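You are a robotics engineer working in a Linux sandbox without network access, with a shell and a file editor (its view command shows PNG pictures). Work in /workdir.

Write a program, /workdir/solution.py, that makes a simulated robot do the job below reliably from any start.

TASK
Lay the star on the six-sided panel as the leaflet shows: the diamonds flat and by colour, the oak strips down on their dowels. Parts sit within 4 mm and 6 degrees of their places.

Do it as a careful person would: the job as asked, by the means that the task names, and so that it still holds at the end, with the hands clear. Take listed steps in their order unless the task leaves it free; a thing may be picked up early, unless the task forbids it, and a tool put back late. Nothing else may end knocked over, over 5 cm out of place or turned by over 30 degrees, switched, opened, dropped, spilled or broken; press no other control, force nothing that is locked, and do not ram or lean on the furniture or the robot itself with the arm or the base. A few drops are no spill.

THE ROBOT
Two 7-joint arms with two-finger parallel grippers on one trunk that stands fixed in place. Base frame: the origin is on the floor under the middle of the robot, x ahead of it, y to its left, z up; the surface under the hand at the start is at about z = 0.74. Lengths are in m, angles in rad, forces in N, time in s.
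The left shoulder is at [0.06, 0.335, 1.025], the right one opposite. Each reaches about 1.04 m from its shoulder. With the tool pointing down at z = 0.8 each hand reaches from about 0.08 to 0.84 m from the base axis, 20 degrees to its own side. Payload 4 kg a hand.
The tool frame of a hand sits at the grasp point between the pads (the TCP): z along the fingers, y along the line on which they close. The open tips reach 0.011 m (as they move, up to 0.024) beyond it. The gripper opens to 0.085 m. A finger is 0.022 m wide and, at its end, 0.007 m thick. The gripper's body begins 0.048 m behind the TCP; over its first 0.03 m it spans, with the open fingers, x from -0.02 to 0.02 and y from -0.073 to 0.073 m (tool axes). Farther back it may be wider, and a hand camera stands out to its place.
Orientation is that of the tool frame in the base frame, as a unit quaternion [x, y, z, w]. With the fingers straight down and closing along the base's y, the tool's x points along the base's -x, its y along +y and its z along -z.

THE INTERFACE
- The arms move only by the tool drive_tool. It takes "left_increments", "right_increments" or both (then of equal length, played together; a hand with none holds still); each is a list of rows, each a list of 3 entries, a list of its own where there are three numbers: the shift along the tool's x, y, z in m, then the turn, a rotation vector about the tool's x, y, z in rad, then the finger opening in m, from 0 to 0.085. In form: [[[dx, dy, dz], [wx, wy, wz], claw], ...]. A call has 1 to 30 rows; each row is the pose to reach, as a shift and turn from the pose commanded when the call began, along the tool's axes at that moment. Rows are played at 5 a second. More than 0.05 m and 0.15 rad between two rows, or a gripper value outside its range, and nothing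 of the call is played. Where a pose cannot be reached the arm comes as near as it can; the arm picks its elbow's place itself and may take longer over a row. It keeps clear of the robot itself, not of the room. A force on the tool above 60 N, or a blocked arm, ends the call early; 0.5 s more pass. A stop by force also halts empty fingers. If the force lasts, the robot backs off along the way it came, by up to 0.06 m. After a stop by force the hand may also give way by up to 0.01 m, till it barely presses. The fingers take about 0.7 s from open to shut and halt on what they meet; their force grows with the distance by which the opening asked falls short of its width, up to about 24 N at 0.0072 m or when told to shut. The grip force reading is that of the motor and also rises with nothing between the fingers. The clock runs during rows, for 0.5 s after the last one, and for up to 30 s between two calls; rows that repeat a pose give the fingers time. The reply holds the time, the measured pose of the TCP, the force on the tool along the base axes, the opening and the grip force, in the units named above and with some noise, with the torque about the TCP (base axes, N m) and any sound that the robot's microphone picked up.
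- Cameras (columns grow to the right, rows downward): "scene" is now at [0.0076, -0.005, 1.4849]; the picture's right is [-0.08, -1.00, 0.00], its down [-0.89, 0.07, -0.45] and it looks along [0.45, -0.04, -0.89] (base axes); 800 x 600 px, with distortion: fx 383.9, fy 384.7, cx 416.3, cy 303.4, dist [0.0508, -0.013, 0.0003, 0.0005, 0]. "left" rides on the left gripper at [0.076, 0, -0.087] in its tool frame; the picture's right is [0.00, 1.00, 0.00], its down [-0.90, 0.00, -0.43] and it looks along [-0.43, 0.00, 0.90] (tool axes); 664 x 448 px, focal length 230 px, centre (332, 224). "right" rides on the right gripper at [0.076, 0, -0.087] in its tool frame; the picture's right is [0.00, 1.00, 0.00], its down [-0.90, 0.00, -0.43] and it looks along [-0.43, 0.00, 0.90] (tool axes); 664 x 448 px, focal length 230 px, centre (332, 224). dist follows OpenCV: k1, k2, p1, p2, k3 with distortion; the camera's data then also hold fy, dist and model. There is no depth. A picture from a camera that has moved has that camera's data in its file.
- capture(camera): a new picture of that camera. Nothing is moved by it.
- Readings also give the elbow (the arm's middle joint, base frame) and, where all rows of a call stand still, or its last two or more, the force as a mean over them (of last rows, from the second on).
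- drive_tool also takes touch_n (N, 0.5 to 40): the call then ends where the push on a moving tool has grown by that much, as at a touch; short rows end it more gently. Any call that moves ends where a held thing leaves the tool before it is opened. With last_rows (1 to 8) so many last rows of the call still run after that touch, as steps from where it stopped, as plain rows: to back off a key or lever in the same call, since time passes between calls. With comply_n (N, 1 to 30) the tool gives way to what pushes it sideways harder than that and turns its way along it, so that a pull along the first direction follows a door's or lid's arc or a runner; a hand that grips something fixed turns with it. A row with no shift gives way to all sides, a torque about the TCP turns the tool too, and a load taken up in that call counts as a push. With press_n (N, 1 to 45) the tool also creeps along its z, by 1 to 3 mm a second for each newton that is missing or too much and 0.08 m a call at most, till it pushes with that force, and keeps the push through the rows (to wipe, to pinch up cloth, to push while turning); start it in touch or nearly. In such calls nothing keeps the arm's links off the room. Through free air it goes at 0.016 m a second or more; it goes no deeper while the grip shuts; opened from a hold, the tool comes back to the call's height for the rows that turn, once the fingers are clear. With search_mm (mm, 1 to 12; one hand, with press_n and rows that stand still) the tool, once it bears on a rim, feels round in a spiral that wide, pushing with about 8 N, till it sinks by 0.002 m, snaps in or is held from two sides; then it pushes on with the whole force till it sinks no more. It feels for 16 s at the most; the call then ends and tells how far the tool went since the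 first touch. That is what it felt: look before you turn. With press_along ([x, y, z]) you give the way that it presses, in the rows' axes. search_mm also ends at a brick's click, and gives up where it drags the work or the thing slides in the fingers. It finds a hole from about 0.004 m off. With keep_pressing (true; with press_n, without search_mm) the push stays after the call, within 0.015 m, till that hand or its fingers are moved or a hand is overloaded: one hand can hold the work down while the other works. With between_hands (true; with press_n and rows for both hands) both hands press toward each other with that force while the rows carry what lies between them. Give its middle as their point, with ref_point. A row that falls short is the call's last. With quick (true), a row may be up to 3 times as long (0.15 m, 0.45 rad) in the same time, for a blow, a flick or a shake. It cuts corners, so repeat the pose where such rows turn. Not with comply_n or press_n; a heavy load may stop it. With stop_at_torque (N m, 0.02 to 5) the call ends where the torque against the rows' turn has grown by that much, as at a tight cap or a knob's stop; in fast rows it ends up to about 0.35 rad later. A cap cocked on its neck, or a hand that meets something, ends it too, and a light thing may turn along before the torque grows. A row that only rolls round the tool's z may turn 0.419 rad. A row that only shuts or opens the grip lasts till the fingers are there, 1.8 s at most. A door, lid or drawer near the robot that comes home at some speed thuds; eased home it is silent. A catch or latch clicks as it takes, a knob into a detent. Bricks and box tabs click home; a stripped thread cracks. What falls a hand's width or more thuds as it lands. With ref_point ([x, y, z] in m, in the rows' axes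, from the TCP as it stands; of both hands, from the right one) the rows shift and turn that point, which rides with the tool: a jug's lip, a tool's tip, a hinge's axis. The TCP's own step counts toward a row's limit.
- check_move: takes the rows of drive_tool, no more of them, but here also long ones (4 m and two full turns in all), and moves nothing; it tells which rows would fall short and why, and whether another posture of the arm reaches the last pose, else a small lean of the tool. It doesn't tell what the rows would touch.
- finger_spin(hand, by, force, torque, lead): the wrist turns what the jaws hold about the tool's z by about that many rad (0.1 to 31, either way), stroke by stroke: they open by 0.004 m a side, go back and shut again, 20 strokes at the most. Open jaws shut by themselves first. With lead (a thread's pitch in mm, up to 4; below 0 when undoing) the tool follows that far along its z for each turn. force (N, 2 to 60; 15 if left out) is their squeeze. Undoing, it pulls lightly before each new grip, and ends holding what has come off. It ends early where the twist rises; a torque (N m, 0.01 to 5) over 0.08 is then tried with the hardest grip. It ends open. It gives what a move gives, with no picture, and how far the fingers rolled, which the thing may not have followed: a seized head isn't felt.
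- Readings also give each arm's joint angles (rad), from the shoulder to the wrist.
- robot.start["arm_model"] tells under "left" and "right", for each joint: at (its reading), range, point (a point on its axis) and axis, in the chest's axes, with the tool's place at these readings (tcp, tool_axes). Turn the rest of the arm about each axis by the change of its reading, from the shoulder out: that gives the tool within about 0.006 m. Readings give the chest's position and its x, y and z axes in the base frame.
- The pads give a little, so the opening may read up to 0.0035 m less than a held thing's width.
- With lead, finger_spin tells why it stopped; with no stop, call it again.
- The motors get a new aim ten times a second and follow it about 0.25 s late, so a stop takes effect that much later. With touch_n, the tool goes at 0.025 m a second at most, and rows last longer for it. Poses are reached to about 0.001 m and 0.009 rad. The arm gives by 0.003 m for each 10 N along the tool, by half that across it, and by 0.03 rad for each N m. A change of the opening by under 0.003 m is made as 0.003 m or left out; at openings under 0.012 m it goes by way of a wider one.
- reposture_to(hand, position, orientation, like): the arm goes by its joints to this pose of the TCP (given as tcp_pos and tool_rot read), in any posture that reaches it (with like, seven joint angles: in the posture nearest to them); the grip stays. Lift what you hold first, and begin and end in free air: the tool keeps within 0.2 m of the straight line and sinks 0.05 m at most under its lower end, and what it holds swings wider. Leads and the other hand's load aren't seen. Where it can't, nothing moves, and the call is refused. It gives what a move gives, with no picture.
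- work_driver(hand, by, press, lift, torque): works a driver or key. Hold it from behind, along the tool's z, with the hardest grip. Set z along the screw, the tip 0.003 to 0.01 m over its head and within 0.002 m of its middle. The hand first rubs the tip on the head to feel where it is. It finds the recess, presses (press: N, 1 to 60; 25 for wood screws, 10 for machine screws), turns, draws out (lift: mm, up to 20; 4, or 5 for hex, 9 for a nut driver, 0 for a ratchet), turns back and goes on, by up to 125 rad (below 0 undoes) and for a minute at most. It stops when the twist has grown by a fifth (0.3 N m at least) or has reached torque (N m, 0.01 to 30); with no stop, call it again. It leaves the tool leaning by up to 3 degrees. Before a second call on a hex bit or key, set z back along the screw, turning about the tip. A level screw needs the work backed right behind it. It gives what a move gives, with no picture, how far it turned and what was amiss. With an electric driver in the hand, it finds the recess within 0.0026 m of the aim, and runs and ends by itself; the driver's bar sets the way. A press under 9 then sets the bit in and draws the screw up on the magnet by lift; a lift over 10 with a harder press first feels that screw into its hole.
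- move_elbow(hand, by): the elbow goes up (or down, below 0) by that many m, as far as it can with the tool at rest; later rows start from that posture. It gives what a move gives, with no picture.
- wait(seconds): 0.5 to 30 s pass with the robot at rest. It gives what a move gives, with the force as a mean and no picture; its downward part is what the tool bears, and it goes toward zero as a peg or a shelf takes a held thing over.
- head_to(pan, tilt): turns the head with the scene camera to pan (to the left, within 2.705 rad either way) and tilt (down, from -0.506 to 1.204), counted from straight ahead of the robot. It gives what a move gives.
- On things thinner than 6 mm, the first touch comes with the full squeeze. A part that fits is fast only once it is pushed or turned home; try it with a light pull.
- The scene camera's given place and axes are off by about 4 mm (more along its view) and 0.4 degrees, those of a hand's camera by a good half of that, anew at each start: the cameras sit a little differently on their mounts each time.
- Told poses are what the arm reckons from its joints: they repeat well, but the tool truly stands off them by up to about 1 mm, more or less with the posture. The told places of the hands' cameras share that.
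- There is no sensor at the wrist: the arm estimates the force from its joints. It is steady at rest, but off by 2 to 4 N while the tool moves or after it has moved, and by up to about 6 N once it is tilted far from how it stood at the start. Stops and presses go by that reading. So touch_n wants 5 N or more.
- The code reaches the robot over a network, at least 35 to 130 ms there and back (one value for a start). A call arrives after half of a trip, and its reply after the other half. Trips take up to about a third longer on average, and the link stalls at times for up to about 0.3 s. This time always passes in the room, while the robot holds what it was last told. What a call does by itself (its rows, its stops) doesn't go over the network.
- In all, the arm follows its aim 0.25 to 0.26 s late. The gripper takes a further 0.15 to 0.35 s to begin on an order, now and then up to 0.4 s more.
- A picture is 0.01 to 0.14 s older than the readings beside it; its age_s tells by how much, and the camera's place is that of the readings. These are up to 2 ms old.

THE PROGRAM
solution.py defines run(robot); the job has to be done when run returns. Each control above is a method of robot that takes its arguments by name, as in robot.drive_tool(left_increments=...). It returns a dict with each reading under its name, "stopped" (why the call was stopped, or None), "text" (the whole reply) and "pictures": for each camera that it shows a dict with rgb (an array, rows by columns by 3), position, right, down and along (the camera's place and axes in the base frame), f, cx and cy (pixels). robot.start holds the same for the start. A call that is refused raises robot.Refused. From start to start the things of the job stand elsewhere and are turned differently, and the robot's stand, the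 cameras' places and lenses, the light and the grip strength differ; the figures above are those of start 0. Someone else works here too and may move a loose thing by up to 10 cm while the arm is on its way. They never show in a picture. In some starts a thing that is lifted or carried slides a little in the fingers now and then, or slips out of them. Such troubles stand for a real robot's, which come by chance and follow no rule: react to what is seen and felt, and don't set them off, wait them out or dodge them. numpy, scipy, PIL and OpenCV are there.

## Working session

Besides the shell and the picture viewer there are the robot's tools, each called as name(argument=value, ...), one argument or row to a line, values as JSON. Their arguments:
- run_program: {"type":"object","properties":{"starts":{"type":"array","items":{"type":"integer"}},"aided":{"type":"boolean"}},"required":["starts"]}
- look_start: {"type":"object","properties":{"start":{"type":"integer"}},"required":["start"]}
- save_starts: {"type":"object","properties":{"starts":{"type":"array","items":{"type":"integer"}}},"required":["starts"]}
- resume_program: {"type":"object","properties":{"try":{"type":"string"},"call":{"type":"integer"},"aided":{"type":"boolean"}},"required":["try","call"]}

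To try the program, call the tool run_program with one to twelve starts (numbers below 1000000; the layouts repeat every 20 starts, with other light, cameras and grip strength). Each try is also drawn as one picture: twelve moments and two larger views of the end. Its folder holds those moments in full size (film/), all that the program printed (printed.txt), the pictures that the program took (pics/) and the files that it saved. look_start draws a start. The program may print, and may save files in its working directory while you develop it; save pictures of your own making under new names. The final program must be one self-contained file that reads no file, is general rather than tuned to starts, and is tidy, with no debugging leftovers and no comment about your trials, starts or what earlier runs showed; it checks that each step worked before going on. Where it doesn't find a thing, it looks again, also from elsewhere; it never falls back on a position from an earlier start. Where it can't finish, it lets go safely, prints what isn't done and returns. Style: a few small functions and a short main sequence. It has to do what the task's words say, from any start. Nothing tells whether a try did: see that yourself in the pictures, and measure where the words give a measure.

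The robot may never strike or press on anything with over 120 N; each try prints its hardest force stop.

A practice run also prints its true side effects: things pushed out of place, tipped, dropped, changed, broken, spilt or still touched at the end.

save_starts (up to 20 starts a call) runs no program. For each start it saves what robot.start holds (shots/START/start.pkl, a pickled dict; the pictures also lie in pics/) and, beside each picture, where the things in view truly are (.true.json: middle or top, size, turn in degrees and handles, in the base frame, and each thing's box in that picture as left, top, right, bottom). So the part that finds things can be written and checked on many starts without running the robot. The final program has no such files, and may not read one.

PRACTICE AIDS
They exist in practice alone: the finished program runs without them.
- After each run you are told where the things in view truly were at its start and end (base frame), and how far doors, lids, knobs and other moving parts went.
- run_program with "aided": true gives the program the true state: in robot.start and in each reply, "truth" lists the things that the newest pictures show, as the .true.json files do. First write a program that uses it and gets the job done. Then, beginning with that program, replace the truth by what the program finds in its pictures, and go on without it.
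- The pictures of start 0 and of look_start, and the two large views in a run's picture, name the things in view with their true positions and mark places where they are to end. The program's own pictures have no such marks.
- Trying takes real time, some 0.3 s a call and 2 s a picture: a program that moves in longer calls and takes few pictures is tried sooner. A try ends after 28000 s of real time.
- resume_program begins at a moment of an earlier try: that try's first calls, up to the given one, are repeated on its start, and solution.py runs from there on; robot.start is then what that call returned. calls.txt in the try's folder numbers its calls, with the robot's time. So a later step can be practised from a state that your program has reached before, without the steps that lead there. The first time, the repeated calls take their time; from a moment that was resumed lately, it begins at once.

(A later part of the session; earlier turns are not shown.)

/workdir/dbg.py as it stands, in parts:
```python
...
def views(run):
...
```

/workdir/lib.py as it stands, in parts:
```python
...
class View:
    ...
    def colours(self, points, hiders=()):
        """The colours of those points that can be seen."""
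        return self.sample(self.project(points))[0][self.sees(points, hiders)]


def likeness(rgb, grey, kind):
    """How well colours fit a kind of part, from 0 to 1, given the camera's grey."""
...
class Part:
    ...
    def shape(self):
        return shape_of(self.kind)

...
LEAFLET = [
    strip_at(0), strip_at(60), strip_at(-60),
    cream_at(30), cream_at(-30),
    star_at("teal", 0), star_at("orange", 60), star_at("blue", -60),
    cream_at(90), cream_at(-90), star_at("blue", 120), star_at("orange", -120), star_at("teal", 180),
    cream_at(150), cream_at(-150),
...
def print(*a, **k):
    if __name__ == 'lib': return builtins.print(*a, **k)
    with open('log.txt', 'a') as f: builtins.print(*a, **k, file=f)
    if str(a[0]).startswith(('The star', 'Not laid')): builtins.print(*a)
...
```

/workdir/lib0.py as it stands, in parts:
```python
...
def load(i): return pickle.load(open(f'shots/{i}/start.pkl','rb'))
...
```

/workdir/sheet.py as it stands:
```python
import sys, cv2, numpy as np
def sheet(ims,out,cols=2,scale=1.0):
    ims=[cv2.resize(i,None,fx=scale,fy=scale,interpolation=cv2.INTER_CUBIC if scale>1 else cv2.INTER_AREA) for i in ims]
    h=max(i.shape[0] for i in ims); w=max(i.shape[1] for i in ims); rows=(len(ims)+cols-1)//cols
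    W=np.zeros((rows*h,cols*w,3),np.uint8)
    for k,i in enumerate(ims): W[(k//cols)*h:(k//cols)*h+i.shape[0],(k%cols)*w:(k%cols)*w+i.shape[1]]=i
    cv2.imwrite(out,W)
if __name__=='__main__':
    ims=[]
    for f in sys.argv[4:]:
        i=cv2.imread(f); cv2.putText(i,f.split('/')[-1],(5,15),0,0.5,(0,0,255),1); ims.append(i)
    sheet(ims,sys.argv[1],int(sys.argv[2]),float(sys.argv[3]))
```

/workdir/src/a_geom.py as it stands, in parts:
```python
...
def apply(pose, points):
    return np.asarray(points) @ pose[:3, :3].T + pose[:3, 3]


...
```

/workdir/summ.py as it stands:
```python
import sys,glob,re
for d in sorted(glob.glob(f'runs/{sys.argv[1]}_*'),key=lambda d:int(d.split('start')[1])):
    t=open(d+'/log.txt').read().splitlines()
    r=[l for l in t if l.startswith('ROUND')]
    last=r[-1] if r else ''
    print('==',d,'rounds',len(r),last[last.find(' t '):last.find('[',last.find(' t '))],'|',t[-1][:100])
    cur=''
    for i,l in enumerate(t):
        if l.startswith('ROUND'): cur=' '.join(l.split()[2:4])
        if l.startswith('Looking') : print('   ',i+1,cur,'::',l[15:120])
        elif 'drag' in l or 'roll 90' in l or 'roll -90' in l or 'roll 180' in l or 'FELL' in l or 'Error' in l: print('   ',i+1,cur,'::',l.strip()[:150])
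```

```bash
cd /workdir; tail -n 30 runs/022_*/log.txt | cut -c1-220;  python3 summ.py 021 | grep -v "FELL SHORT\|did not arrive" | cut -c1-170
```

```text
==> runs/022_start13/log.txt <==
start left [0.45 0.09 1.09] [ 0.3   0.38 -0.38  1.28  0.14  1.51  2.47]
unwound left 6.5 [ 420.    359.8  1050.1     0.24    0.12   60.  ] [-0.49  0.17 -0.48  1.68  0.08  1.31  2.09] [0.12 0.37 1.44]
start right [ 0.51 -0.44  1.01] [ 0.36  0.51  0.95  1.51 -0.41  1.34 -2.52]
unwound right 23.2 [ 419.9  -360.1  1050.7     0.12    0.36  -60.16] [-0.47  0.17 -0.45  1.68  0.07  1.31  2.1 ] [ 0.12 -0.37  1.44]
panel score 0.8361555
parked [-0.49  0.43 -0.42  1.57  0.18  1.18  2.13]
210 [ 0.89  0.9   0.16  1.01 -0.13  1.24 -1.27]
-10 [ 0.56  0.99 -0.68  1.01  0.57  1.3   2.18]
parked [-0.79  0.38 -0.35  1.64  0.14  1.15  2.49]
210 [ 0.52  0.57  0.12  1.69 -0.09  0.89 -0.88]
-10 [-0.1   0.75 -0.89  1.68  0.66  1.03  2.3 ]

==> runs/022_start18/log.txt <==
start left [0.53 0.14 1.  ] [ 0.02  0.58 -0.66  1.32  0.35  1.35  2.47]
unwound left 6.2 [ 419.8   359.9  1049.6    -0.24   -0.12   60.  ] [-0.5   0.17 -0.49  1.69  0.08  1.31  2.1 ] [0.12 0.37 1.44]
start right [ 0.42 -0.34  1.09] [ 2.05 -0.65  1.34  1.61  0.64  1.68  2.45]
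unwound right 14.9 [ 419.7  -360.1  1050.1    -0.12   -0.36  -60.  ] [-0.46  0.16 -0.44  1.69  0.07  1.3   2.1 ] [ 0.12 -0.36  1.44]
panel score 0.7744966
parked [-0.5   0.43 -0.43  1.57  0.19  1.18  2.13]
210 [ 0.88  0.92  0.15  0.99 -0.13  1.25 -1.27]
-10 [ 0.57  1.   -0.67  0.98  0.57  1.31  2.18]
parked [-0.78  0.39 -0.34  1.62  0.14  1.16  2.5 ]
210 [ 0.52  0.57  0.14  1.69 -0.1   0.89 -0.86]
-10 [-0.1   0.75 -0.87  1.68  0.65  1.03  2.31]

==> runs/022_start31/log.txt <==
start left [0.37 0.04 1.06] [ 0.69  0.29 -0.07  1.47  0.02  1.39  2.38]
unwound left 7.3 [ 419.5   359.8  1049.8    -0.24   -0.     60.1 ] [-0.5   0.17 -0.49  1.69  0.08  1.31  2.09] [0.11 0.37 1.44]
start right [ 0.53 -0.44  1.06] [ 0.43  0.61  1.21  1.33 -0.56  1.57 -2.44]
unwound right 23.4 [ 420.   -360.1  1049.8     0.12    0.12  -60.16] [-0.46  0.16 -0.44  1.68  0.07  1.31  2.1 ] [ 0.12 -0.37  1.44]
panel score 0.76877314
parked [-0.49  0.43 -0.43  1.57  0.19  1.18  2.12]
210 [ 0.89  0.92  0.15  0.98 -0.13  1.25 -1.27]
-10 [ 0.57  1.01 -0.66  0.96  0.56  1.32  2.2 ]
parked [-0.77  0.4  -0.34  1.6   0.15  1.16  2.49]
210 [ 0.52  0.58  0.15  1.67 -0.11  0.9  -0.86]
-10 [-0.09  0.76 -0.87  1.65  0.65  1.04  2.34]

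==> runs/022_start35/log.txt <==
start left [0.52 0.39 1.04] [ 0.48  0.51  1.    1.41 -0.43  1.45 -2.63]
unwound left 16.7 [ 420.2   359.5  1049.9     0.24   -0.     60.1 ] [-0.47  0.17 -0.46  1.68  0.08  1.31  2.09] [0.12 0.37 1.44]
start right [ 0.43 -0.15  1.08] [-0.08  0.33 -0.73  1.46  0.22  1.44  2.49]
unwound right 22.7 [ 420.2  -360.2  1050.3    -0.12   -0.    -59.75] [-0.52  0.17 -0.52  1.68  0.09  1.31  2.09] [ 0.12 -0.37  1.44]
panel score 0.7483242
parked [-0.48  0.42 -0.4   1.58  0.17  1.17  2.14]
210 [ 0.6   0.7   0.2   1.43 -0.15  1.02 -0.9 ]
-10 [ 0.08  0.85 -0.78  1.4   0.62  1.15  2.37]
parked [-0.49  0.42 -0.41  1.58  0.18  1.17  2.13]
210 [ 0.78  0.91  0.18  1.01 -0.15  1.24 -1.14]
-10 [ 0.45  0.99 -0.65  1.    0.56  1.3   2.3 ]
== runs/021_start20 rounds 27  t 1096.9 cpu 114  | The star is laid.
    71 1 oak :: stopped in row 9 (left hand): the held thing left the tool; the commanded pose is now the measured one
    84 1 oak :: measure oak [537.37 113.65 756.77  -1.78  -1.47 114.03] roll -90 fit 0.76
    319 9 cream :: stopped in row 14 (left hand): the held thing left the tool; the commanded pose is now the measured one
    524 14 cream :: drag [-16.45   0.  ] 7.306426745216883e-16
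    587 14 cream :: drag [-14.25  -8.23] 1.9897132374045123e-15
    720 17 oak :: measure oak [537.4  113.67 757.07   0.81  -0.96 -65.93] roll -90 fit 0.84
== runs/021_start22 rounds 21  t 976.3 cpu 83  | The star is laid.
    352 11 orange :: stopped in row 6 (left hand): the held thing left the tool; the commanded pose is now the measured one
== runs/021_start24 rounds 22  t 952.9 cpu 81  | The star is laid.
    136 4 cream :: the part could not be made out
== runs/021_start28 rounds 24  t 1003.2 cpu 96  | The star is laid.
    210 7 blue :: the part could not be made out
    391 11 orange :: stopped in row 8 (left hand): the held thing left the tool; the commanded pose is now the measured one
    506 13 cream :: stopped in row 6 (left hand): the held thing left the tool; the commanded pose is now the measured one
== runs/021_start29 rounds 20  t 960.3 cpu 78  | The star is laid.
    209 7 blue :: the part could not be made out
== runs/021_start30 rounds 21  t 970.4 cpu 86  | The star is laid.
    261 9 cream :: the part is not where it was
== runs/021_start31 rounds 0  | Not laid: {'oak': 6, 'cream': 6, 'teal': 2, 'orange': 2, 'blue': 2}
    18  :: SHORT right 52.3 [ 444.2  -475.9   960.9    -0.25   -0.25  -86.35] [173.09  18.64  42.22   0.16   0.3   59.32] [-1.3  1.7 -1. ] [ 0.38  1.31  2.15  1.
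    21  :: SHORT right 57.6 [ 445.2  -477.4   960.3     0.13    0.13  -86.03] [172.78  19.03  43.3   -0.08  -0.15  59.62] [ 0.   0.5 -0.8] [ 0.37  1.3   2.14  1.
    24  :: SHORT right 63.0 [ 445.2  -477.8   961.1    -0.25   -0.13  -86.19] [174.14  17.68  42.34   0.04   0.26  59.42] [-1.3 -0.8 -0.6] [ 0.37  1.31  2.15  1.
    27  :: SHORT right 68.3 [ 443.8  -476.3   961.     -0.     -0.13  -86.44] [172.97  18.73  42.99   0.11   0.04  59.24] [-0.8  1.  -1.9] [ 0.38  1.31  2.15  1.
    30  :: SHORT right 73.3 [ 445.4  -477.4   960.     -0.     -0.13  -85.7 ] [172.9   19.89  41.77   0.11   0.09  59.9 ] [1.1 0.2 0.8] [ 0.37  1.3   2.14  1.77 
    33  :: SHORT right 78.4 [ 444.9  -477.9   960.7    -0.25   -0.38  -86.19] [165.03  17.17  39.18   0.26   0.34  56.43] [-1.1 -0.1 -0.8] [ 0.38  1.31  2.15  1.
    36  :: SHORT right 83.7 [ 443.6  -476.6   961.5    -0.25   -0.25  -86.44] [173.27  18.96  42.65   0.16   0.3   59.24] [-0.1  0.1  0.6] [ 0.38  1.31  2.15  1.
    39  :: SHORT right 89.1 [ 445.8  -477.8   960.      0.13   -0.25  -85.87] [173.25  19.03  42.24   0.26  -0.04  59.78] [ 0.3  0.4 -1.1] [ 0.37  1.31  2.15  1.
    42  :: SHORT right 94.4 [ 444.4  -478.1   960.9    -0.25   -0.5   -86.11] [165.34  17.63  39.07   0.38   0.38  56.39] [-0.5 -0.5  0.3] [ 0.37  1.31  2.15  1.
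    45  :: SHORT right 99.8 [ 444.3  -476.6   960.9     0.13   -0.25  -86.11] [163.87  18.15  40.35   0.26  -0.04  56.43] [-1.   0.5  0.4] [ 0.38  1.3   2.15  1.
    48  :: SHORT right 105.1 [ 446.3  -477.7   962.4     0.38   -0.25  -85.79] [173.14  18.41  44.99   0.34  -0.27  59.88] [-0.7  0.7 -1.1] [ 0.37  1.3   2.14  1
    51  :: SHORT right 110.5 [ 445.1  -478.5   960.9    -0.     -0.25  -86.11] [165.39  16.9   40.54   0.23   0.08  56.5 ] [-0.3  1.2 -1. ] [ 0.37  1.3   2.15  1
== runs/021_start33 rounds 0  | Not laid: {'oak': 6, 'cream': 6, 'teal': 2, 'orange': 2, 'blue': 2}
    19  :: SHORT right 51.0 [ 440.7  -473.8   960.2    -0.13   -0.13  -86.6 ] [361.01  32.95  88.58   0.17   0.1  123.4 ] [0.4 0.2 1.3] [ 0.38  1.31  2.15  1.79 
    22  :: SHORT right 56.3 [ 439.   -472.7   959.8    -0.25   -0.25  -86.76] [161.67  16.47  38.65   0.15   0.3   55.74] [-1.9  1.9  0. ] [ 0.39  1.31  2.16  1.
    25  :: SHORT right 61.8 [ 440.3  -474.1   960.9    -0.13   -0.51  -86.92] [163.94  14.74  39.46   0.41   0.27  55.69] [0.4 3.2 1. ] [ 0.38  1.31  2.16  1.79 
    28  :: SHORT right 67.2 [ 440.1  -472.7   960.5    -0.13   -0.13  -86.76] [171.86  15.35  42.14   0.08   0.15  58.91] [-1.6  1.1 -0.2] [ 0.39  1.31  2.16  1.
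    31  :: SHORT right 72.2 [ 439.4  -472.4   960.4    -0.     -0.38  -87.24] [171.02  15.25  42.19   0.29   0.11  58.36] [0.8 1.4 0.8] [ 0.39  1.31  2.16  1.8  
    34  :: SHORT right 77.5 [ 440.   -472.7   960.1    -0.13   -0.25  -86.76] [171.94  16.65  41.94   0.19   0.24  58.89] [-0.3  1.3  0. ] [ 0.39  1.31  2.15  1.
    37  :: SHORT right 82.8 [ 440.   -472.9   959.5    -0.38   -0.13  -86.51] [162.8   15.74  38.81  -0.     0.38  55.99] [0.2 3.1 1.2] [ 0.39  1.31  2.15  1.79 
    40  :: SHORT right 88.1 [ 439.6  -473.4   960.8    -0.13   -0.13  -86.92] [162.4   15.27  39.88   0.07   0.15  55.65] [0.6 2.8 1. ] [ 0.38  1.31  2.16  1.79 
    43  :: SHORT right 93.4 [ 441.3  -474.3   961.1    -0.25   -0.38  -86.68] [173.55  15.6   42.1    0.27   0.34  58.86] [-1.6  1.1  1.3] [ 0.38  1.31  2.16  1.
    46  :: SHORT right 98.7 [ 440.2  -472.1   959.7    -0.13   -0.38  -86.68] [171.64  15.71  41.14   0.31   0.22  58.97] [-0.5  1.3 -0.8] [ 0.39  1.31  2.16  1.
    49  :: SHORT right 104.0 [ 438.9  -472.9   960.6    -0.25   -0.38  -87.  ] [161.96  15.66  39.23   0.26   0.34  55.5 ] [-0.7  0.9  0.2] [ 0.39  1.31  2.16  1
    52  :: SHORT right 109.4 [ 440.9  -474.    960.4    -0.13   -0.13  -86.92] [163.73  14.57  40.02   0.07   0.15  55.58] [ 0.9  1.  -1. ] [ 0.38  1.31  2.15  1
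== runs/021_start35 rounds 0  | Not laid: {'oak': 6, 'cream': 6, 'teal': 2, 'orange': 2, 'blue': 2}
    2  :: SHORT left 8.6 [500.6  400.7  974.2   -0.12  -0.36  67.98] [167.12 -68.4   54.71  -0.39   0.   -74.52] [0.3 0.6 3. ] [ 0.55  1.27  2.1   1.64 -1.2   2
    5  :: SHORT left 13.3 [487.4  451.2  967.7    0.25  -0.37  75.46] [198.13 -59.29  49.33  -0.28   0.34 -70.21] [ 1.3  0.9 -0.1] [ 0.43  1.29  2.11  1.66 -1.2
    8  :: SHORT left 18.1 [486.5  451.6  968.2    0.    -0.37  75.3 ] [188.55 -56.7   48.06  -0.34   0.12 -67.25] [1.4 0.7 1.8] [ 0.43  1.29  2.1   1.66 -1.2   
    11  :: SHORT left 22.7 [486.4  451.6  967.3    0.37  -0.49  75.62] [197.79 -59.33  48.15  -0.36   0.49 -70.03] [ 1.  -1.6  2.7] [ 0.44  1.29  2.11  1.66 -1.2
    14  :: SHORT left 27.5 [487.6  452.6  968.2    0.37  -0.12  75.05] [189.37 -58.23  47.28   0.     0.38 -67.57] [-0.1  0.4  1.3] [ 0.43  1.29  2.1   1.65 -1.2
    17  :: SHORT left 32.1 [487.   451.8  968.8    0.49  -0.25  75.21] [198.03 -59.66  49.57  -0.09   0.54 -70.46] [0.9 0.4 1.7] [ 0.43  1.29  2.11  1.66 -1.2   
    20  :: SHORT left 36.9 [486.5  452.7  968.3    0.25  -0.    75.37] [188.78 -57.49  48.2    0.08   0.23 -67.13] [ 1.5 -1.8  1.3] [ 0.43  1.29  2.1   1.65 -1.2
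    23  :: SHORT left 41.6 [486.4  452.5  968.2    0.37   0.12  75.21] [189.44 -58.8   48.09   0.23   0.31 -67.41] [1.6 0.3 2.1] [ 0.43  1.29  2.1   1.65 -1.2   
    26  :: SHORT left 46.2 [485.9  450.4  968.2   -0.12  -0.25  75.37] [196.15 -59.83  51.05  -0.22  -0.05 -70.35] [ 2.1 -0.6  1.8] [ 0.43  1.29  2.11  1.66 -1.2
    29  :: SHORT left 50.9 [486.2  452.3  968.     0.    -0.12  75.62] [197.57 -59.97  50.7   -0.12   0.04 -70.05] [ 1.2 -1.   2.7] [ 0.43  1.29  2.1   1.66 -1.2
    32  :: SHORT left 55.6 [488.9  452.7  968.6   -0.12  -0.    75.05] [198.72 -59.58  51.75   0.02  -0.12 -70.56] [ 2.9 -0.3  1.8] [ 0.43  1.28  2.1   1.65 -1.2
    35  :: SHORT left 60.0 [485.9  450.6  967.7   -0.12  -0.12  75.3 ] [196.13 -59.55  50.48  -0.16  -0.13 -70.42] [ 0.5  1.1 -0.3] [ 0.43  1.28  2.1   1.66 -1.2
== runs/021_start36 rounds 26  t 1092.6 cpu 131  | The star is laid.
    43 0 oak :: the part is not where it was
    61 0 oak :: the part does not sit in the fingers as it should
    289 8 cream :: the part could not be made out
    304 8 cream :: the part is not where it was
    319 8 cream :: the part is not where it was
    659 17 oak :: the part is not where it was
== runs/021_start38 rounds 0  | Not laid: {'oak': 6, 'cream': 6, 'teal': 2, 'orange': 2, 'blue': 2}
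    19  :: SHORT right 52.8 [ 437.7  -469.3   960.6    -0.38   -0.25  -87.  ] [170.84  14.63  41.25   0.12   0.41  58.67] [1.5 0.6 0.2] [ 0.4   1.31  2.16  1.8  
    22  :: SHORT right 58.2 [ 436.4  -470.6   960.9    -0.51   -0.25  -87.24] [171.56  15.75  41.5    0.09   0.53  58.43] [ 0.5 -0.5  0. ] [ 0.4   1.31  2.16  1.
    25  :: SHORT right 63.7 [ 438.4  -470.6   959.9     0.13   -0.38  -87.24] [161.22  12.97  39.68   0.38   0.    55.26] [1.4 0.  0. ] [ 0.39  1.31  2.16  1.81 
    28  :: SHORT right 68.8 [ 437.5  -471.4   960.9    -0.38   -0.25  -87.08] [172.44  14.49  41.49   0.17   0.41  58.52] [ 0.6 -0.6  0.7] [ 0.39  1.31  2.16  1.
    31  :: SHORT right 74.3 [ 436.7  -468.6   959.8    -0.38   -0.13  -87.08] [169.89  15.68  40.85   0.01   0.38  58.59] [2.4 0.4 0.6] [ 0.4   1.31  2.16  1.81 
    34  :: SHORT right 79.8 [ 437.6  -471.5   960.3    -0.13    0.13  -87.08] [161.58  14.28  39.96  -0.15   0.07  55.46] [0.5 0.6 0.4] [ 0.39  1.31  2.15  1.8  
    37  :: SHORT right 85.3 [ 436.9  -471.5   960.4    -0.     -0.13  -87.08] [172.24  14.88  41.83   0.11   0.04  58.56] [1.1 0.7 0. ] [ 0.39  1.31  2.16  1.8  
    40  :: SHORT right 90.3 [ 435.9  -469.7   960.7    -0.25   -0.38  -87.41] [171.09  15.52  41.03   0.27   0.28  58.35] [ 0.2 -0.1  0.4] [ 0.4   1.31  2.17  1.
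    43  :: SHORT right 95.7 [ 438.1  -470.6   961.2    -0.13   -0.25  -87.  ] [170.72  15.23  42.36   0.19   0.19  58.61] [ 0.   0.1 -0.4] [ 0.39  1.3   2.16  1.
    46  :: SHORT right 101.3 [ 437.   -471.    960.1    -0.13    0.13  -87.  ] [171.58  15.09  42.5   -0.15   0.08  58.61] [ 1.1 -0.2  0.2] [ 0.39  1.3   2.15  1
    49  :: SHORT right 106.8 [ 436.5  -470.    960.8    -0.13   -0.    -87.25] [161.22  14.81  40.16  -0.04   0.11  55.26] [ 1.1 -0.6  1.1] [ 0.39  1.3   2.16  1
    52  :: SHORT right 112.0 [ 438.4  -471.3   960.7    -0.25   -0.25  -87.08] [171.4   14.31  41.82   0.16   0.3   58.56] [ 0.7 -0.4 -0.4] [ 0.39  1.31  2.16  1
== runs/021_start39 rounds 0  | Not laid: {'oak': 6, 'cream': 6, 'teal': 2, 'orange': 2, 'blue': 2}
    2  :: SHORT left 8.5 [496.4  396.9  973.2    0.12   0.12  68.24] [ 389.16 -103.93  103.12    0.11    0.18 -141.76] [ 1.1  0.1 -0.3] [ 0.56  1.27  2.1   1.65
    5  :: SHORT left 12.8 [434.   381.9  966.2    0.    -0.37  78.72] [182.83 -43.06  46.24  -0.34   0.12 -63.86] [-0.4  2.2 -1.4] [ 0.63  1.29  2.2   1.87 -1.0
    8  :: SHORT left 17.1 [433.4  381.2  965.9    0.25  -0.12  78.39] [190.27 -45.9   48.11   0.01   0.26 -67.36] [-1.3  2.3  1.2] [ 0.64  1.29  2.2   1.87 -1.0
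    11  :: SHORT left 21.5 [431.6  382.9  964.7    0.12   0.12  78.97] [182.09 -44.48  45.26   0.15   0.08 -63.65] [0.2 1.2 0.3] [ 0.63  1.29  2.2   1.87 -1.06  
    14  :: SHORT left 26.1 [433.5  382.4  965.7   -0.25  -0.25  78.8 ] [183.17 -43.39  46.12  -0.31  -0.15 -63.74] [-0.1  0.6 -0.2] [ 0.63  1.29  2.2   1.87 -1.0
    17  :: SHORT left 30.5 [433.5  381.3  966.     0.     0.12  78.39] [180.88 -43.85  46.41   0.11  -0.04 -64.11] [ 0.1  1.  -0.7] [ 0.63  1.29  2.2   1.87 -1.0
    20  :: SHORT left 35.0 [431.8  382.6  966.    -0.12  -0.25  79.13] [182.12 -43.27  46.17  -0.27  -0.04 -63.42] [0.1 1.6 0.4] [ 0.63  1.29  2.21  1.88 -1.07  
    23  :: SHORT left 39.2 [433.9  382.1  965.4   -0.12  -0.25  78.8 ] [191.93 -45.22  48.31  -0.22  -0.05 -66.91] [-0.5  0.6 -0.6] [ 0.63  1.29  2.2   1.87 -1.0
    26  :: SHORT left 43.7 [433.5  382.1  966.1    0.37   0.12  78.55] [191.15 -45.94  48.13   0.22   0.31 -66.98] [-0.8  2.3  0.2] [ 0.63  1.29  2.2   1.86 -1.0
    29  :: SHORT left 47.9 [432.5  381.7  965.7   -0.37  -0.    78.97] [190.41 -45.52  49.41  -0.1   -0.3  -66.68] [-1.5  1.   0.7] [ 0.63  1.29  2.2   1.87 -1.0
    32  :: SHORT left 52.1 [433.8  382.5  966.5   -0.12  -0.25  78.55] [192.03 -46.17  48.94  -0.27  -0.1  -67.09] [-1.4  1.6  1.2] [ 0.63  1.29  2.2   1.87 -1.0
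    35  :: SHORT left 56.6 [433.2  382.3  965.3    0.5   -0.12  78.55] [182.36 -44.15  44.42   0.04   0.5  -63.99] [-1.5  1.5 -1.1] [ 0.63  1.3   2.2   1.87 -1.0
```

```bash
cd /workdir; f() { sed -n "$2" runs/021_start$1/log.txt | grep -v "placed\|  panel" | cut -c1-175; echo ---; }; f 20 '512,530p;545,592p'; f 36 '36,80p;282,335p'; f 24 '128,137p'; f 28 '203,211p'; f 29 '201,210p'
```

```text
ROUND place 14 cream laid 14 loose 6 missing [] t 837.9 cpu 76 [ 0.11  0.74 -0.56  1.42  0.41  1.11  0.84]
  grasp 6.364913438313398 55.0 -0.0028 [ -6.93   4.    24.01  -0.    -0.   -30.  ]
  view 116 left 844.3
   spot cream 0.68 [516.84  92.29 754.9   85.  ]
  grasp 7.332580320369231 55.0 -0.0038 [ -6.93   4.    24.01  -0.    -0.   -30.  ]
  view 117 left 846.9
  measure cream [516.07  92.1  756.56  -0.58   0.18  84.34] roll 0 fit 0.91
   shows cream [(114, 0.91), (91, 0.92)] 120 1.0
  grasp 6.518333440600614 54.0 -0.0033 [  0.     0.    24.01  -0.    -0.   -30.  ]
  drag [-16.45   0.  ] 7.306426745216883e-16
  view 118 left 860.3
  view 119 left 862.0
  grasp 0.17571096276939271 55.0 0.0033 [  0.    -0.    24.01  -0.    -0.   -30.  ]
  view 121 left 872.7
  measure cream [501.97  91.67 756.75  -0.29   0.01  83.63] roll 0 fit 0.91
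   shows cream [(114, 0.9), (91, 0.93)] 120 1.0
  grasp 0.18254471963086807 54.0 0.0048 [  0.     0.    24.01  -0.    -0.   -30.  ]
  gripped 0.0409 [ 0.2   0.32 -0.44  0.1   0.31  0.04]
  view 122 left 882.6
  view 123 left 884.2
  hold [ 0.38  0.5  -0.35 -0.02  2.43  0.26] z 24.4 [49.62  1.65  5.81 48.42 63.46 63.48 63.12] 0.0409   shows cream [(69, 0.93)] 60 1.0
   SHORT left 885.6 [ 415.4  -113.7   818.9     1.27   -1.27   90.48] [ 0.93 -4.34  1.79  0.13 -0.51  0.02] [1.5 0.  0.3] [ 0.88  0.85 -0.04  1.32  0.06  1.    0.62] 0.03 stop
  down [0. 0.] [ -0.3   -0.47 -10.1    0.03   0.02   0.14] entry 11.0 0.012
  view 124 left 892.9
  view 125 left 894.5
  hold [-3.84 -0.03  0.26  0.01 -0.   -0.05] z 24.1 [-36.41 -30.05 -23.32 -30.3  -44.58 -33.82 -40.86] 0.0Looking again: the part does not sit in the fingers as it should
  view 126 left 899.2
  view 127 left 901.0
   spot cream 0.63 [ 410.09 -113.34  766.35  -50.  ]
ROUND place 14 cream laid 14 loose 5 missing [] t 901.0 cpu 89 [ 0.63  0.84 -0.06  1.08  0.05  1.22  0.87]
  grasp 5.121410443344727 -80.0 -0.0019 [  0.     0.    24.01  -0.    -0.   -30.  ]
  view 128 right 912.6
   spot cream 0.53 [ 406.09 -111.34  775.35  -50.  ]
  grasp 1.1168957064871001 -80.0 0.0021 [  0.     0.    24.01  -0.    -0.   -30.  ]
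  view 129 right 915.7
  measure cream [ 410.83 -113.43  773.76   -8.26   12.46  -50.7 ] roll 0 fit 0.84
   shows cream [(91, 0.81), (114, 0.88)] 120 1.0
  grasp 5.530432359826833 -81.0 -0.0023 [  0.     0.    24.01  -0.    -0.   -30.  ]
  drag [-14.25  -8.23] 1.9897132374045123e-15
  view 130 right 928.0
  view 131 right 929.8
---
   spot cream 0.7 [ 385.41 -368.01  754.8     5.  ]
  view 10 right 85.4
  view 11 right 87.3
ROUND place 0 oak laid 0 loose 20 missing [] t 87.3 cpu 16 [ 0.06  1.02 -1.18  1.3   0.93  1.4   1.86]
  grasp 0.07588499450450428 -85.0 0.01 [ 0.  0. 25. -0. -0.  0.]
  view 12 right 90.9
Looking again: the part is not where it was
  view 13 right 96.6
  view 14 right 98.5
ROUND place 0 oak laid 0 loose 19 missing ['oak'] t 98.5 cpu 22 [-0.05  0.86 -0.93  1.41  0.7   1.22  0.7 ]
  grasp 1.7744898857949645 265.0 0.0136 [ -0.   0.  25.   0.  -0. 180.]
  view 15 left 114.4
   spot oak 0.42 [562.92 235.29 754.8  -90.  ]
  grasp 0.09948988579496444 90.0 0.0133 [  0.   0.  25.   0.  -0. 180.]
  view 16 left 122.5
   holes [0.61 0.54 0.51 0.64]
  measure oak [565.31 239.66 756.85  -0.68  -0.7   93.89] roll 0 fit 0.81
   shows oak [(101, 0.78), (87, 0.84)] 124 0.99
  grasp 2.308750520320471 94.0 0.0161 [ 0.  0. 25. -0. -0.  0.]
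  gripped 0.016 [ 0.78 -0.34  0.45  0.16  0.01  0.08]
  view 17 left 136.5
  view 18 left 138.2
  hold [-0.31  0.09 -0.03  0.07  0.04  0.01] z 24.6 [69.23 28.26 26.22 68.14 58.58 49.51 20.56] 0.016   shows oak [(70, 0.74)] 62 0.22
Looking again: the part does not sit in the fingers as it should
  aside 0 [456.2  281.99 781.35  -0.01   0.   180.  ] 0.023099786572526627
  view 19 left 154.9
  view 20 left 156.9
   spot cream 0.36 [288.78   1.39 754.8  -50.  ]
ROUND place 0 oak laid 0 loose 20 missing ['oak'] t 156.9 cpu 30 [ 0.78  0.84 -0.21  1.08  0.17  1.23 -0.97]
  grasp 0.5880055390601121 -0.0 0.0284 [  0.   0.  25.   0.  -0. 180.]
  view 21 left 168.6
   spot oak 0.48 [463.16 281.9  754.8    0.  ]
  grasp 0.6880042830366764 180.0 0.0239 [  0.   0.  25.   0.  -0. 180.]
  view 22 left 177.0
   holes [0.62 0.78 0.48 0.77]
  measure oak [ 455.16  282.6   756.27   -0.19    5.37 -179.9 ] roll 0 fit 0.79
   shows oak [(101, 0.77), (87, 0.87)] 124 0.99
  grasp 0.5878938368321107 0.0 0.0269 [  0.   0.  25.   0.  -0. 180.]
  gripped 0.016 [-0.39 -0.   -0.18  0.1   0.11  0.02]
  view 23 left 194.0
  view 24 left 195.7
  hold [-0.1  -0.06 -0.73  0.06 -0.08 -0.08] z 25.2 [69.22 26.76 32.17 69.18 60.92 57.33  5.7 ] 0.016   shows oak [(70, 0.9)] 62 1.0
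  grasp 0.40011117434601784 90.0 0.0909 [  0.     0.    24.01   0.    -0.   150.  ]
  view 73 left 595.2
   spot cream 0.67 [357.16 295.9  754.8  -60.  ]
  grasp 0.40011117434601784 90.0 0.0899 [ -0.     0.    24.01   0.    -0.   150.  ]
  view 74 left 597.9
  measure cream [357.03 296.14 756.11   0.51  -1.12 -59.58] roll 0 fit 0.55
   shows cream [(114, 0.98), (91, 0.02)] 120 0.5
Looking again: the part could not be made out
  view 75 left 605.7
  view 76 left 607.6
ROUND place 8 cream laid 8 loose 14 missing [] t 607.6 cpu 83 [ 0.44  0.9  -0.5   1.06  0.4   1.27  0.68]
  grasp 0.450169851387334 100.0 0.0046 [  0.     0.    24.01   0.    -0.   150.  ]
  view 77 left 615.3
Looking again: the part is not where it was
  view 78 left 620.3
  view 79 left 622.2
ROUND place 8 cream laid 8 loose 13 missing [] t 622.2 cpu 89 [ 0.45  0.87 -0.45  1.1   0.36  1.25  0.53]
  grasp 0.7069638018570511 95.0 0.0539 [  0.     0.    24.01   0.    -0.   150.  ]
  view 80 left 630.4
Looking again: the part is not where it was
  view 81 left 635.3
  view 82 left 637.2
   spot cream 0.43 [293.38 -44.7  754.8  -55.  ]
ROUND place 8 cream laid 8 loose 13 missing [] t 637.2 cpu 95 [ 0.44  0.88 -0.49  1.08  0.39  1.26  0.59]
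  grasp 0.6284323026140072 30.0 0.0308 [ 0.    0.   24.01  0.   -0.   30.  ]
  view 83 left 645.6
   spot cream 0.61 [397.16 233.9  754.8  -55.  ]
---
ROUND place 4 cream laid 4 loose 16 missing [] t 258.9 cpu 22 [ 0.56  0.75 -0.31  1.29  0.24  1.13  0.66]
  grasp 0.3746793754817532 -145.0 0.0307 [   0.      0.     24.01   -0.     -0.   -150.  ]
  view 36 right 265.9
   spot cream 0.64 [ 434.75 -370.23  755.1     5.  ]
  grasp 0.3746793754817532 -145.0 0.0279 [   0.      0.     24.01   -0.     -0.   -150.  ]
  view 37 right 268.6
  measure cream [ 435.55 -369.06  755.78   -1.39    0.35    4.01] roll 0 fit 0.48
Looking again: the part could not be made out
  view 38 right 275.3
---
ROUND place 7 blue laid 7 loose 11 missing [] t 386.2 cpu 28 [ 0.2   0.95 -0.71  1.06  0.57  1.32  1.79]
  grasp 0.3233175246357647 -25.0 0.0176 [  0.     0.    24.01  -0.    -0.   -30.  ]
  view 54 right 392.6
   spot blue 0.67 [ 538.95 -218.63  755.      5.  ]
  grasp 0.3233175246357647 -25.0 0.0197 [  0.     0.    24.01  -0.    -0.   -30.  ]
  view 55 right 395.3
  measure blue [ 540.88 -217.58  755.      1.06   -0.67    2.66] roll 0 fit 0.48
Looking again: the part could not be made out
  view 56 right 402.2
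---
ROUND place 7 blue laid 7 loose 11 missing [] t 416.1 cpu 31 [ 0.38  1.1  -0.56  0.63  0.5   1.5   1.92]
  grasp 0.3254829972710127 -25.0 0.0421 [  0.     0.    24.01  -0.    -0.   -30.  ]
  view 54 right 422.6
   spot blue 0.7 [ 589.39 -268.15  755.      5.  ]
  grasp 0.3254829972710127 -25.0 0.0382 [  0.     0.    24.01  -0.    -0.   -30.  ]
  view 55 right 425.3
  measure blue [ 591.52 -267.16  753.54    1.31   -1.45    2.68] roll 0 fit 0.47
Looking again: the part could not be made out
  view 56 right 432.4
---
```

```bash
cd /workdir; cat > stats.py <<'E'
import glob,re,sys,collections,numpy as np
np.set_printoptions(precision=2,suppress=True,linewidth=200)
col=collections.defaultdict(list); edge=collections.defaultdict(list); mis=collections.defaultdict(list); pressed=[]; worst=[]
for f in [g for p in sys.argv[1:] for g in glob.glob(f'runs/{p}_*/log.txt' if p!='020' else 'runs/020_*/printed.txt')]:
    for n,l in enumerate(open(f)):
        m=re.search(r'shows (\w+) \[(.*)\] (\d+) ([\d.]+)',l)
        if l.startswith('  pressed'): pressed.append(float(l.split()[1]))
        if not m: continue
        ctx='hold' if 'hold' in l else 'placed' if 'placed' in l else 'measure'
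        e=min(float(x) for x in re.findall(r', ([\d.]+)\)',m[2]))
        col[ctx,m[1]].append(float(m[4])); edge[ctx,m[1]].append(e)
        if e>0.5: worst.append((float(m[4]),f[5:16],n+1,ctx,m[1]))
        if ctx=='placed': mis[m[1]].append([float(x) for x in re.findall(r'\] \[\s*([\d.]+)\s+([\d.]+)\s*\]',l)[0]])
for k in sorted(col): print(k,len(col[k]),'colour',np.sort(col[k])[:6],'edge',np.sort(edge[k])[:6])
for k in mis: print(k,'side',np.sort(np.array(mis[k])[:,0])[-6:],'up',np.sort(np.array(mis[k])[:,1])[-6:])
print('pressed',np.sort(pressed)[:5],np.sort(pressed)[-5:]); print(sorted(worst)[:12])
E
python3 stats.py 020 021; sed -n '592,680p' runs/021_start20/log.txt | grep -v "placed [0-9] \|placed 1[0-3]\|  panel\|view" | cut -c1-170 | head -24; grep -h "  down" runs/020_*/printed.txt runs/021_*/log.txt | grep -vc "down \[0. 0.\]"; grep -h "blocked" runs/020_*/printed.txt runs/021_*/log.txt | wc -l
```

```text
('hold', 'blue') 30 colour [0.96 0.99 1.   1.   1.   1.  ] edge [0.6  0.79 0.8  0.83 0.84 0.84]
('hold', 'cream') 91 colour [1. 1. 1. 1. 1. 1.] edge [0.61 0.65 0.69 0.72 0.73 0.73]
('hold', 'oak') 91 colour [0.22 0.29 0.31 0.32 0.33 0.35] edge [0.54 0.56 0.57 0.58 0.59 0.6 ]
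('hold', 'orange') 30 colour [1. 1. 1. 1. 1. 1.] edge [0.66 0.68 0.68 0.71 0.72 0.73]
('hold', 'teal') 30 colour [1. 1. 1. 1. 1. 1.] edge [0.77 0.78 0.8  0.8  0.81 0.81]
('measure', 'blue') 34 colour [1. 1. 1. 1. 1. 1.] edge [0.7  0.76 0.78 0.79 0.8  0.81]
('measure', 'cream') 110 colour [0.43 0.5  0.78 0.83 0.89 0.93] edge [0.02 0.65 0.67 0.71 0.72 0.74]
('measure', 'oak') 117 colour [0.26 0.5  0.71 0.74 0.74 0.8 ] edge [0.23 0.37 0.39 0.48 0.63 0.66]
('measure', 'orange') 36 colour [0.96 1.   1.   1.   1.   1.  ] edge [0.76 0.77 0.77 0.77 0.79 0.81]
('measure', 'teal') 36 colour [1. 1. 1. 1. 1. 1.] edge [0.75 0.76 0.8  0.8  0.83 0.83]
('placed', 'blue') 368 colour [1. 1. 1. 1. 1. 1.] edge [0.51 0.53 0.54 0.54 0.55 0.56]
('placed', 'cream') 1106 colour [0.37 0.39 0.39 0.39 0.4  0.63] edge [0.61 0.69 0.69 0.7  0.71 0.72]
('placed', 'oak') 1085 colour [0.32 0.39 0.4  0.42 0.53 0.54] edge [0.48 0.55 0.56 0.56 0.58 0.58]
('placed', 'orange') 368 colour [0.28 0.38 0.44 0.5  0.58 0.64] edge [0.64 0.65 0.65 0.66 0.68 0.68]
('placed', 'teal') 370 colour [1. 1. 1. 1. 1. 1.] edge [0.62 0.62 0.63 0.65 0.66 0.67]
oak side [2.34 2.44 2.48 2.63 2.72 2.82] up [3.32 3.34 3.38 3.48 3.5  4.11]
cream side [2.01 2.07 2.13 2.22 2.47 2.5 ] up [2.15 2.15 2.46 2.48 2.81 3.15]
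teal side [2.34 2.49 2.51 2.52 2.56 2.89] up [3.44 3.48 3.54 3.7  4.55 4.71]
orange side [2.34 2.38 2.41 2.45 2.58 2.63] up [2.83 2.88 2.91 2.93 3.07 3.17]
blue side [2.54 2.56 2.7  2.72 2.76 2.95] up [3.84 3.99 4.03 4.07 4.15 4.24]
pressed [-0.98 -0.94 -0.93 -0.91 -0.9 ] [0.44 0.45 0.59 0.59 0.79]
[(0.22, '021_start36', 60, 'hold', 'oak'), (0.28, '021_start36', 716, 'placed', 'orange'), (0.29, '020_start12', 741, 'hold', 'oak'), (0.31, '020_start1/', 601, 'hold', 'oak'), (0.32, '020_start14', 820, 'hold', 'oak'), (0.32, '021_start29', 606, 'placed', 'oak'), (0.33, '020_start17', 50, 'hold', 'oak'), (0.35, '020_start5/', 51, 'hold', 'oak'), (0.35, '020_start6/', 51, 'hold', 'oak'), (0.35, '020_start7/', 50, 'hold', 'oak'), (0.35, '021_start20', 51, 'hold', 'oak'), (0.36, '020_start12', 51, 'hold', 'oak')]
   spot cream 0.39 [ 402.97 -119.22  775.79  -50.  ]
ROUND place 14 cream laid 14 loose 4 missing [] t 929.8 cpu 96 [ 0.2   0.57 -0.32  1.64  0.2   0.96  0.1 ]
  grasp 0.5879598610402192 -80.0 0.0073 [  6.93  -4.    24.01  -0.    -0.   -30.  ]
   spot cream 0.67 [ 402.97 -119.22  775.79  -50.  ]
  grasp 0.5879598610402192 -80.0 0.0073 [  6.93  -4.    24.01  -0.    -0.   -30.  ]
  measure cream [ 403.51 -119.    776.94    0.3    -0.22  -50.91] roll 0 fit 0.93
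   shows cream [(91, 0.95), (91, 0.92)] 120 1.0
  grasp 0.5924999316953756 -81.0 0.0071 [  6.93  -4.    24.01  -0.    -0.   -30.  ]
  gripped 0.0409 [-0.26  0.39  0.65  0.16  0.01 -0.15]
  hold [-0.44  0.22  0.44 -0.02  0.07 -0.17] z 23.4 [86.82  4.41  6.56 84.45 74.65 75.57 75.77] 0.0409   shows cream [(76, 0.91)] 60 1.0
  down [0. 0.] [ 0.29  0.58 -6.77 -0.18  0.07  0.03] entry 11.0 0.012
  pressed -0.02
  placed 14 cream [-0.46  0.06  0.13  0.59 -0.16  0.03] [0.49 0.37]   shows cream [(68, 0.93), (72, 0.93)] 120 1.0
ROUND place 15 oak laid 15 loose 3 missing [] t 974.5 cpu 99 [ 0.14  0.72 -0.5   1.42  0.36  1.09  0.87]
  grasp 2.0595512674420657 -90.0 0.0712 [ 0.  0. 25. -0. -0.  0.]
   spot oak 0.63 [ 616.97 -291.22  754.9   -90.  ]
  grasp 2.0595512674420657 -90.0 0.0767 [ 0.  0. 25. -0. -0.  0.]
   holes [1.   1.29 0.72 0.91]
  measure oak [ 617.99 -292.57  756.35    0.57   -1.22  -89.58] roll 0 fit 0.86
   shows oak [(116, 0.9), (87, 0.82)] 124 0.91
  grasp 2.0574659361356344 -90.0 0.0775 [ 0.  0. 25. -0. -0.  0.]
  gripped 0.016 [ 0.57  0.51 -0.05 -0.08 -0.08 -0.39]
  hold [-0.82 -0.03  0.39  0.03  0.02 -0.01] z 25.0 [63.08 26.78 38.25 63.33 58.13 58.04 19.64] 0.016   shows oak [(67, 0.76)] 62 0.99
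  down [0. 0.] [-0.38  0.06 -6.64 -0.11  0.1  -0.2 ] entry 11.0 0.012
2
0
```

```bash
cd /workdir; cat > t10.py <<'E'
from dbg import *
import re,glob,sys
np.set_printoptions(precision=2,suppress=True,linewidth=200)
rows=[]
for d in sorted(g for p in sys.argv[1:] for g in glob.glob(f'runs/{p}_*')):
    try: B=pickle.load(open(d+'/bench.pkl','rb'))
    except FileNotFoundError: continue
    V=views(d[5:])
    for st in B:
        hid=[(L.PANEL,st['panel'],-0.0005)]
        for vi in (st['view']-2,st['view']-1):
            v=V[vi]
            for i in st['laid']:
                pl=L.LEAFLET[i]; face=L.apply(st['panel']@pl.pose,pl.shape.rim*[0.6,0.6,1])
                c=v.colours(face)
                if len(c)>20: rows.append((pl.kind,d[5:],vi,i,np.median(c,0),v.grey.copy(),{k:float(L.likeness(c,v.grey,k).mean()) for k in L.KIT}))
pickle.dump(rows,open('cols.pkl','wb'))
for kind in L.KIT:
    R=sorted([r for r in rows if r[0]==kind],key=lambda r:r[6][kind]); print(kind,len(R),'frac<0.25',np.mean([r[6][kind]<0.25 for r in R]).round(3))
    seen=set()
    for r in R:
        if r[1] in seen: continue
        seen.add(r[1]); lg=np.log(r[4]/r[5]+3); print('  ',r[1:4],r[4].round(),r[5],'redder %.2f yellower %.2f'%(lg[0]-lg[1],lg[1]-lg[2]),{k:round(x,2) for k,x in r[6].items() if x>0.05})
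        if len(seen)>=5 or r[6][kind]>0.9: break
E
python3 t10.py 020 021
python3 - <<'E'
import pickle,numpy as np,cv2
rows=pickle.load(open('/workdir/cols.pkl','rb'))
im=np.full((900,1300,3),255,np.uint8); C=dict(oak=(20,70,130),cream=(120,190,200),teal=(140,140,0),orange=(60,110,255),blue=(120,30,20))
P=lambda r,y:(int(750+r*700),int(520-y*600))
for t in np.arange(-1,1.01,0.1):
    cv2.line(im,P(t,-1),P(t,1),(225,225,225) if abs(t)>.01 else (0,0,0)); cv2.line(im,P(-1.2,t),P(1,t),(225,225,225) if abs(t)>.01 else (0,0,0))
for r in rows:
    lg=np.log(r[4]/r[5]+3); cv2.circle(im,P(lg[0]-lg[1],lg[1]-lg[2]),2,C[r[0]],-1)
cv2.imwrite('/workdir/pics/cols.png',im)
E
```

```text
oak 1990 frac<0.25 0.001
   ('021_start36', 140, 16) [254. 216. 151.] [0.96 1.   0.99] redder 0.20 yellower 0.34 {'oak': 0.17}
   ('021_start29', 121, 16) [234. 171. 115.] [1.02 1.   0.95] redder 0.29 yellower 0.34 {'oak': 0.23}
   ('020_start17', 141, 16) [230. 167. 116.] [1.04 1.   0.98] redder 0.28 yellower 0.34 {'oak': 0.32}
   ('020_start3', 22, 0) [216. 168. 115.] [0.98 1.   1.  ] redder 0.27 yellower 0.37 {'oak': 0.35}
   ('020_start6', 34, 2) [209. 152. 103.] [1.01 1.   0.96] redder 0.31 yellower 0.34 {'oak': 0.36}
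cream 2032 frac<0.25 0.001
   ('020_start3', 88, 9) [207. 206. 187.] [0.98 1.   1.  ] redder 0.03 yellower 0.09 {'cream': 0.25}
   ('021_start36', 94, 4) [243. 241. 205.] [0.98 1.   0.96] redder 0.03 yellower 0.12 {'cream': 0.77}
   ('020_start7', 80, 9) [242. 235. 204.] [0.98 1.   0.99] redder 0.05 yellower 0.13 {'cream': 0.91}
teal 680 frac<0.25 0.0
   ('020_start1', 46, 5) [ 83. 186. 199.] [0.96 1.   1.04] redder -0.75 yellower -0.02 {'teal': 1.0}
orange 676 frac<0.25 0.004
   ('021_start36', 140, 11) [255. 213. 165.] [0.96 1.   0.99] redder 0.22 yellower 0.25 {}
   ('021_start22', 102, 11) [255. 192. 138.] [1.   1.   0.99] redder 0.29 yellower 0.31 {}
   ('021_start30', 104, 11) [255. 194. 139.] [0.97 1.   0.98] redder 0.29 yellower 0.31 {'orange': 0.18}
   ('020_start1', 94, 11) [254. 200. 160.] [0.95 1.   1.05] redder 0.29 yellower 0.27 {'orange': 0.38}
   ('021_start29', 104, 11) [255. 186. 135.] [1.02 1.   0.95] redder 0.29 yellower 0.27 {'orange': 0.47}
blue 676 frac<0.25 0.0
   ('020_start1', 58, 7) [ 78.  91. 125.] [0.96 1.   1.04] redder -0.12 yellower -0.26 {'blue': 1.0}
```

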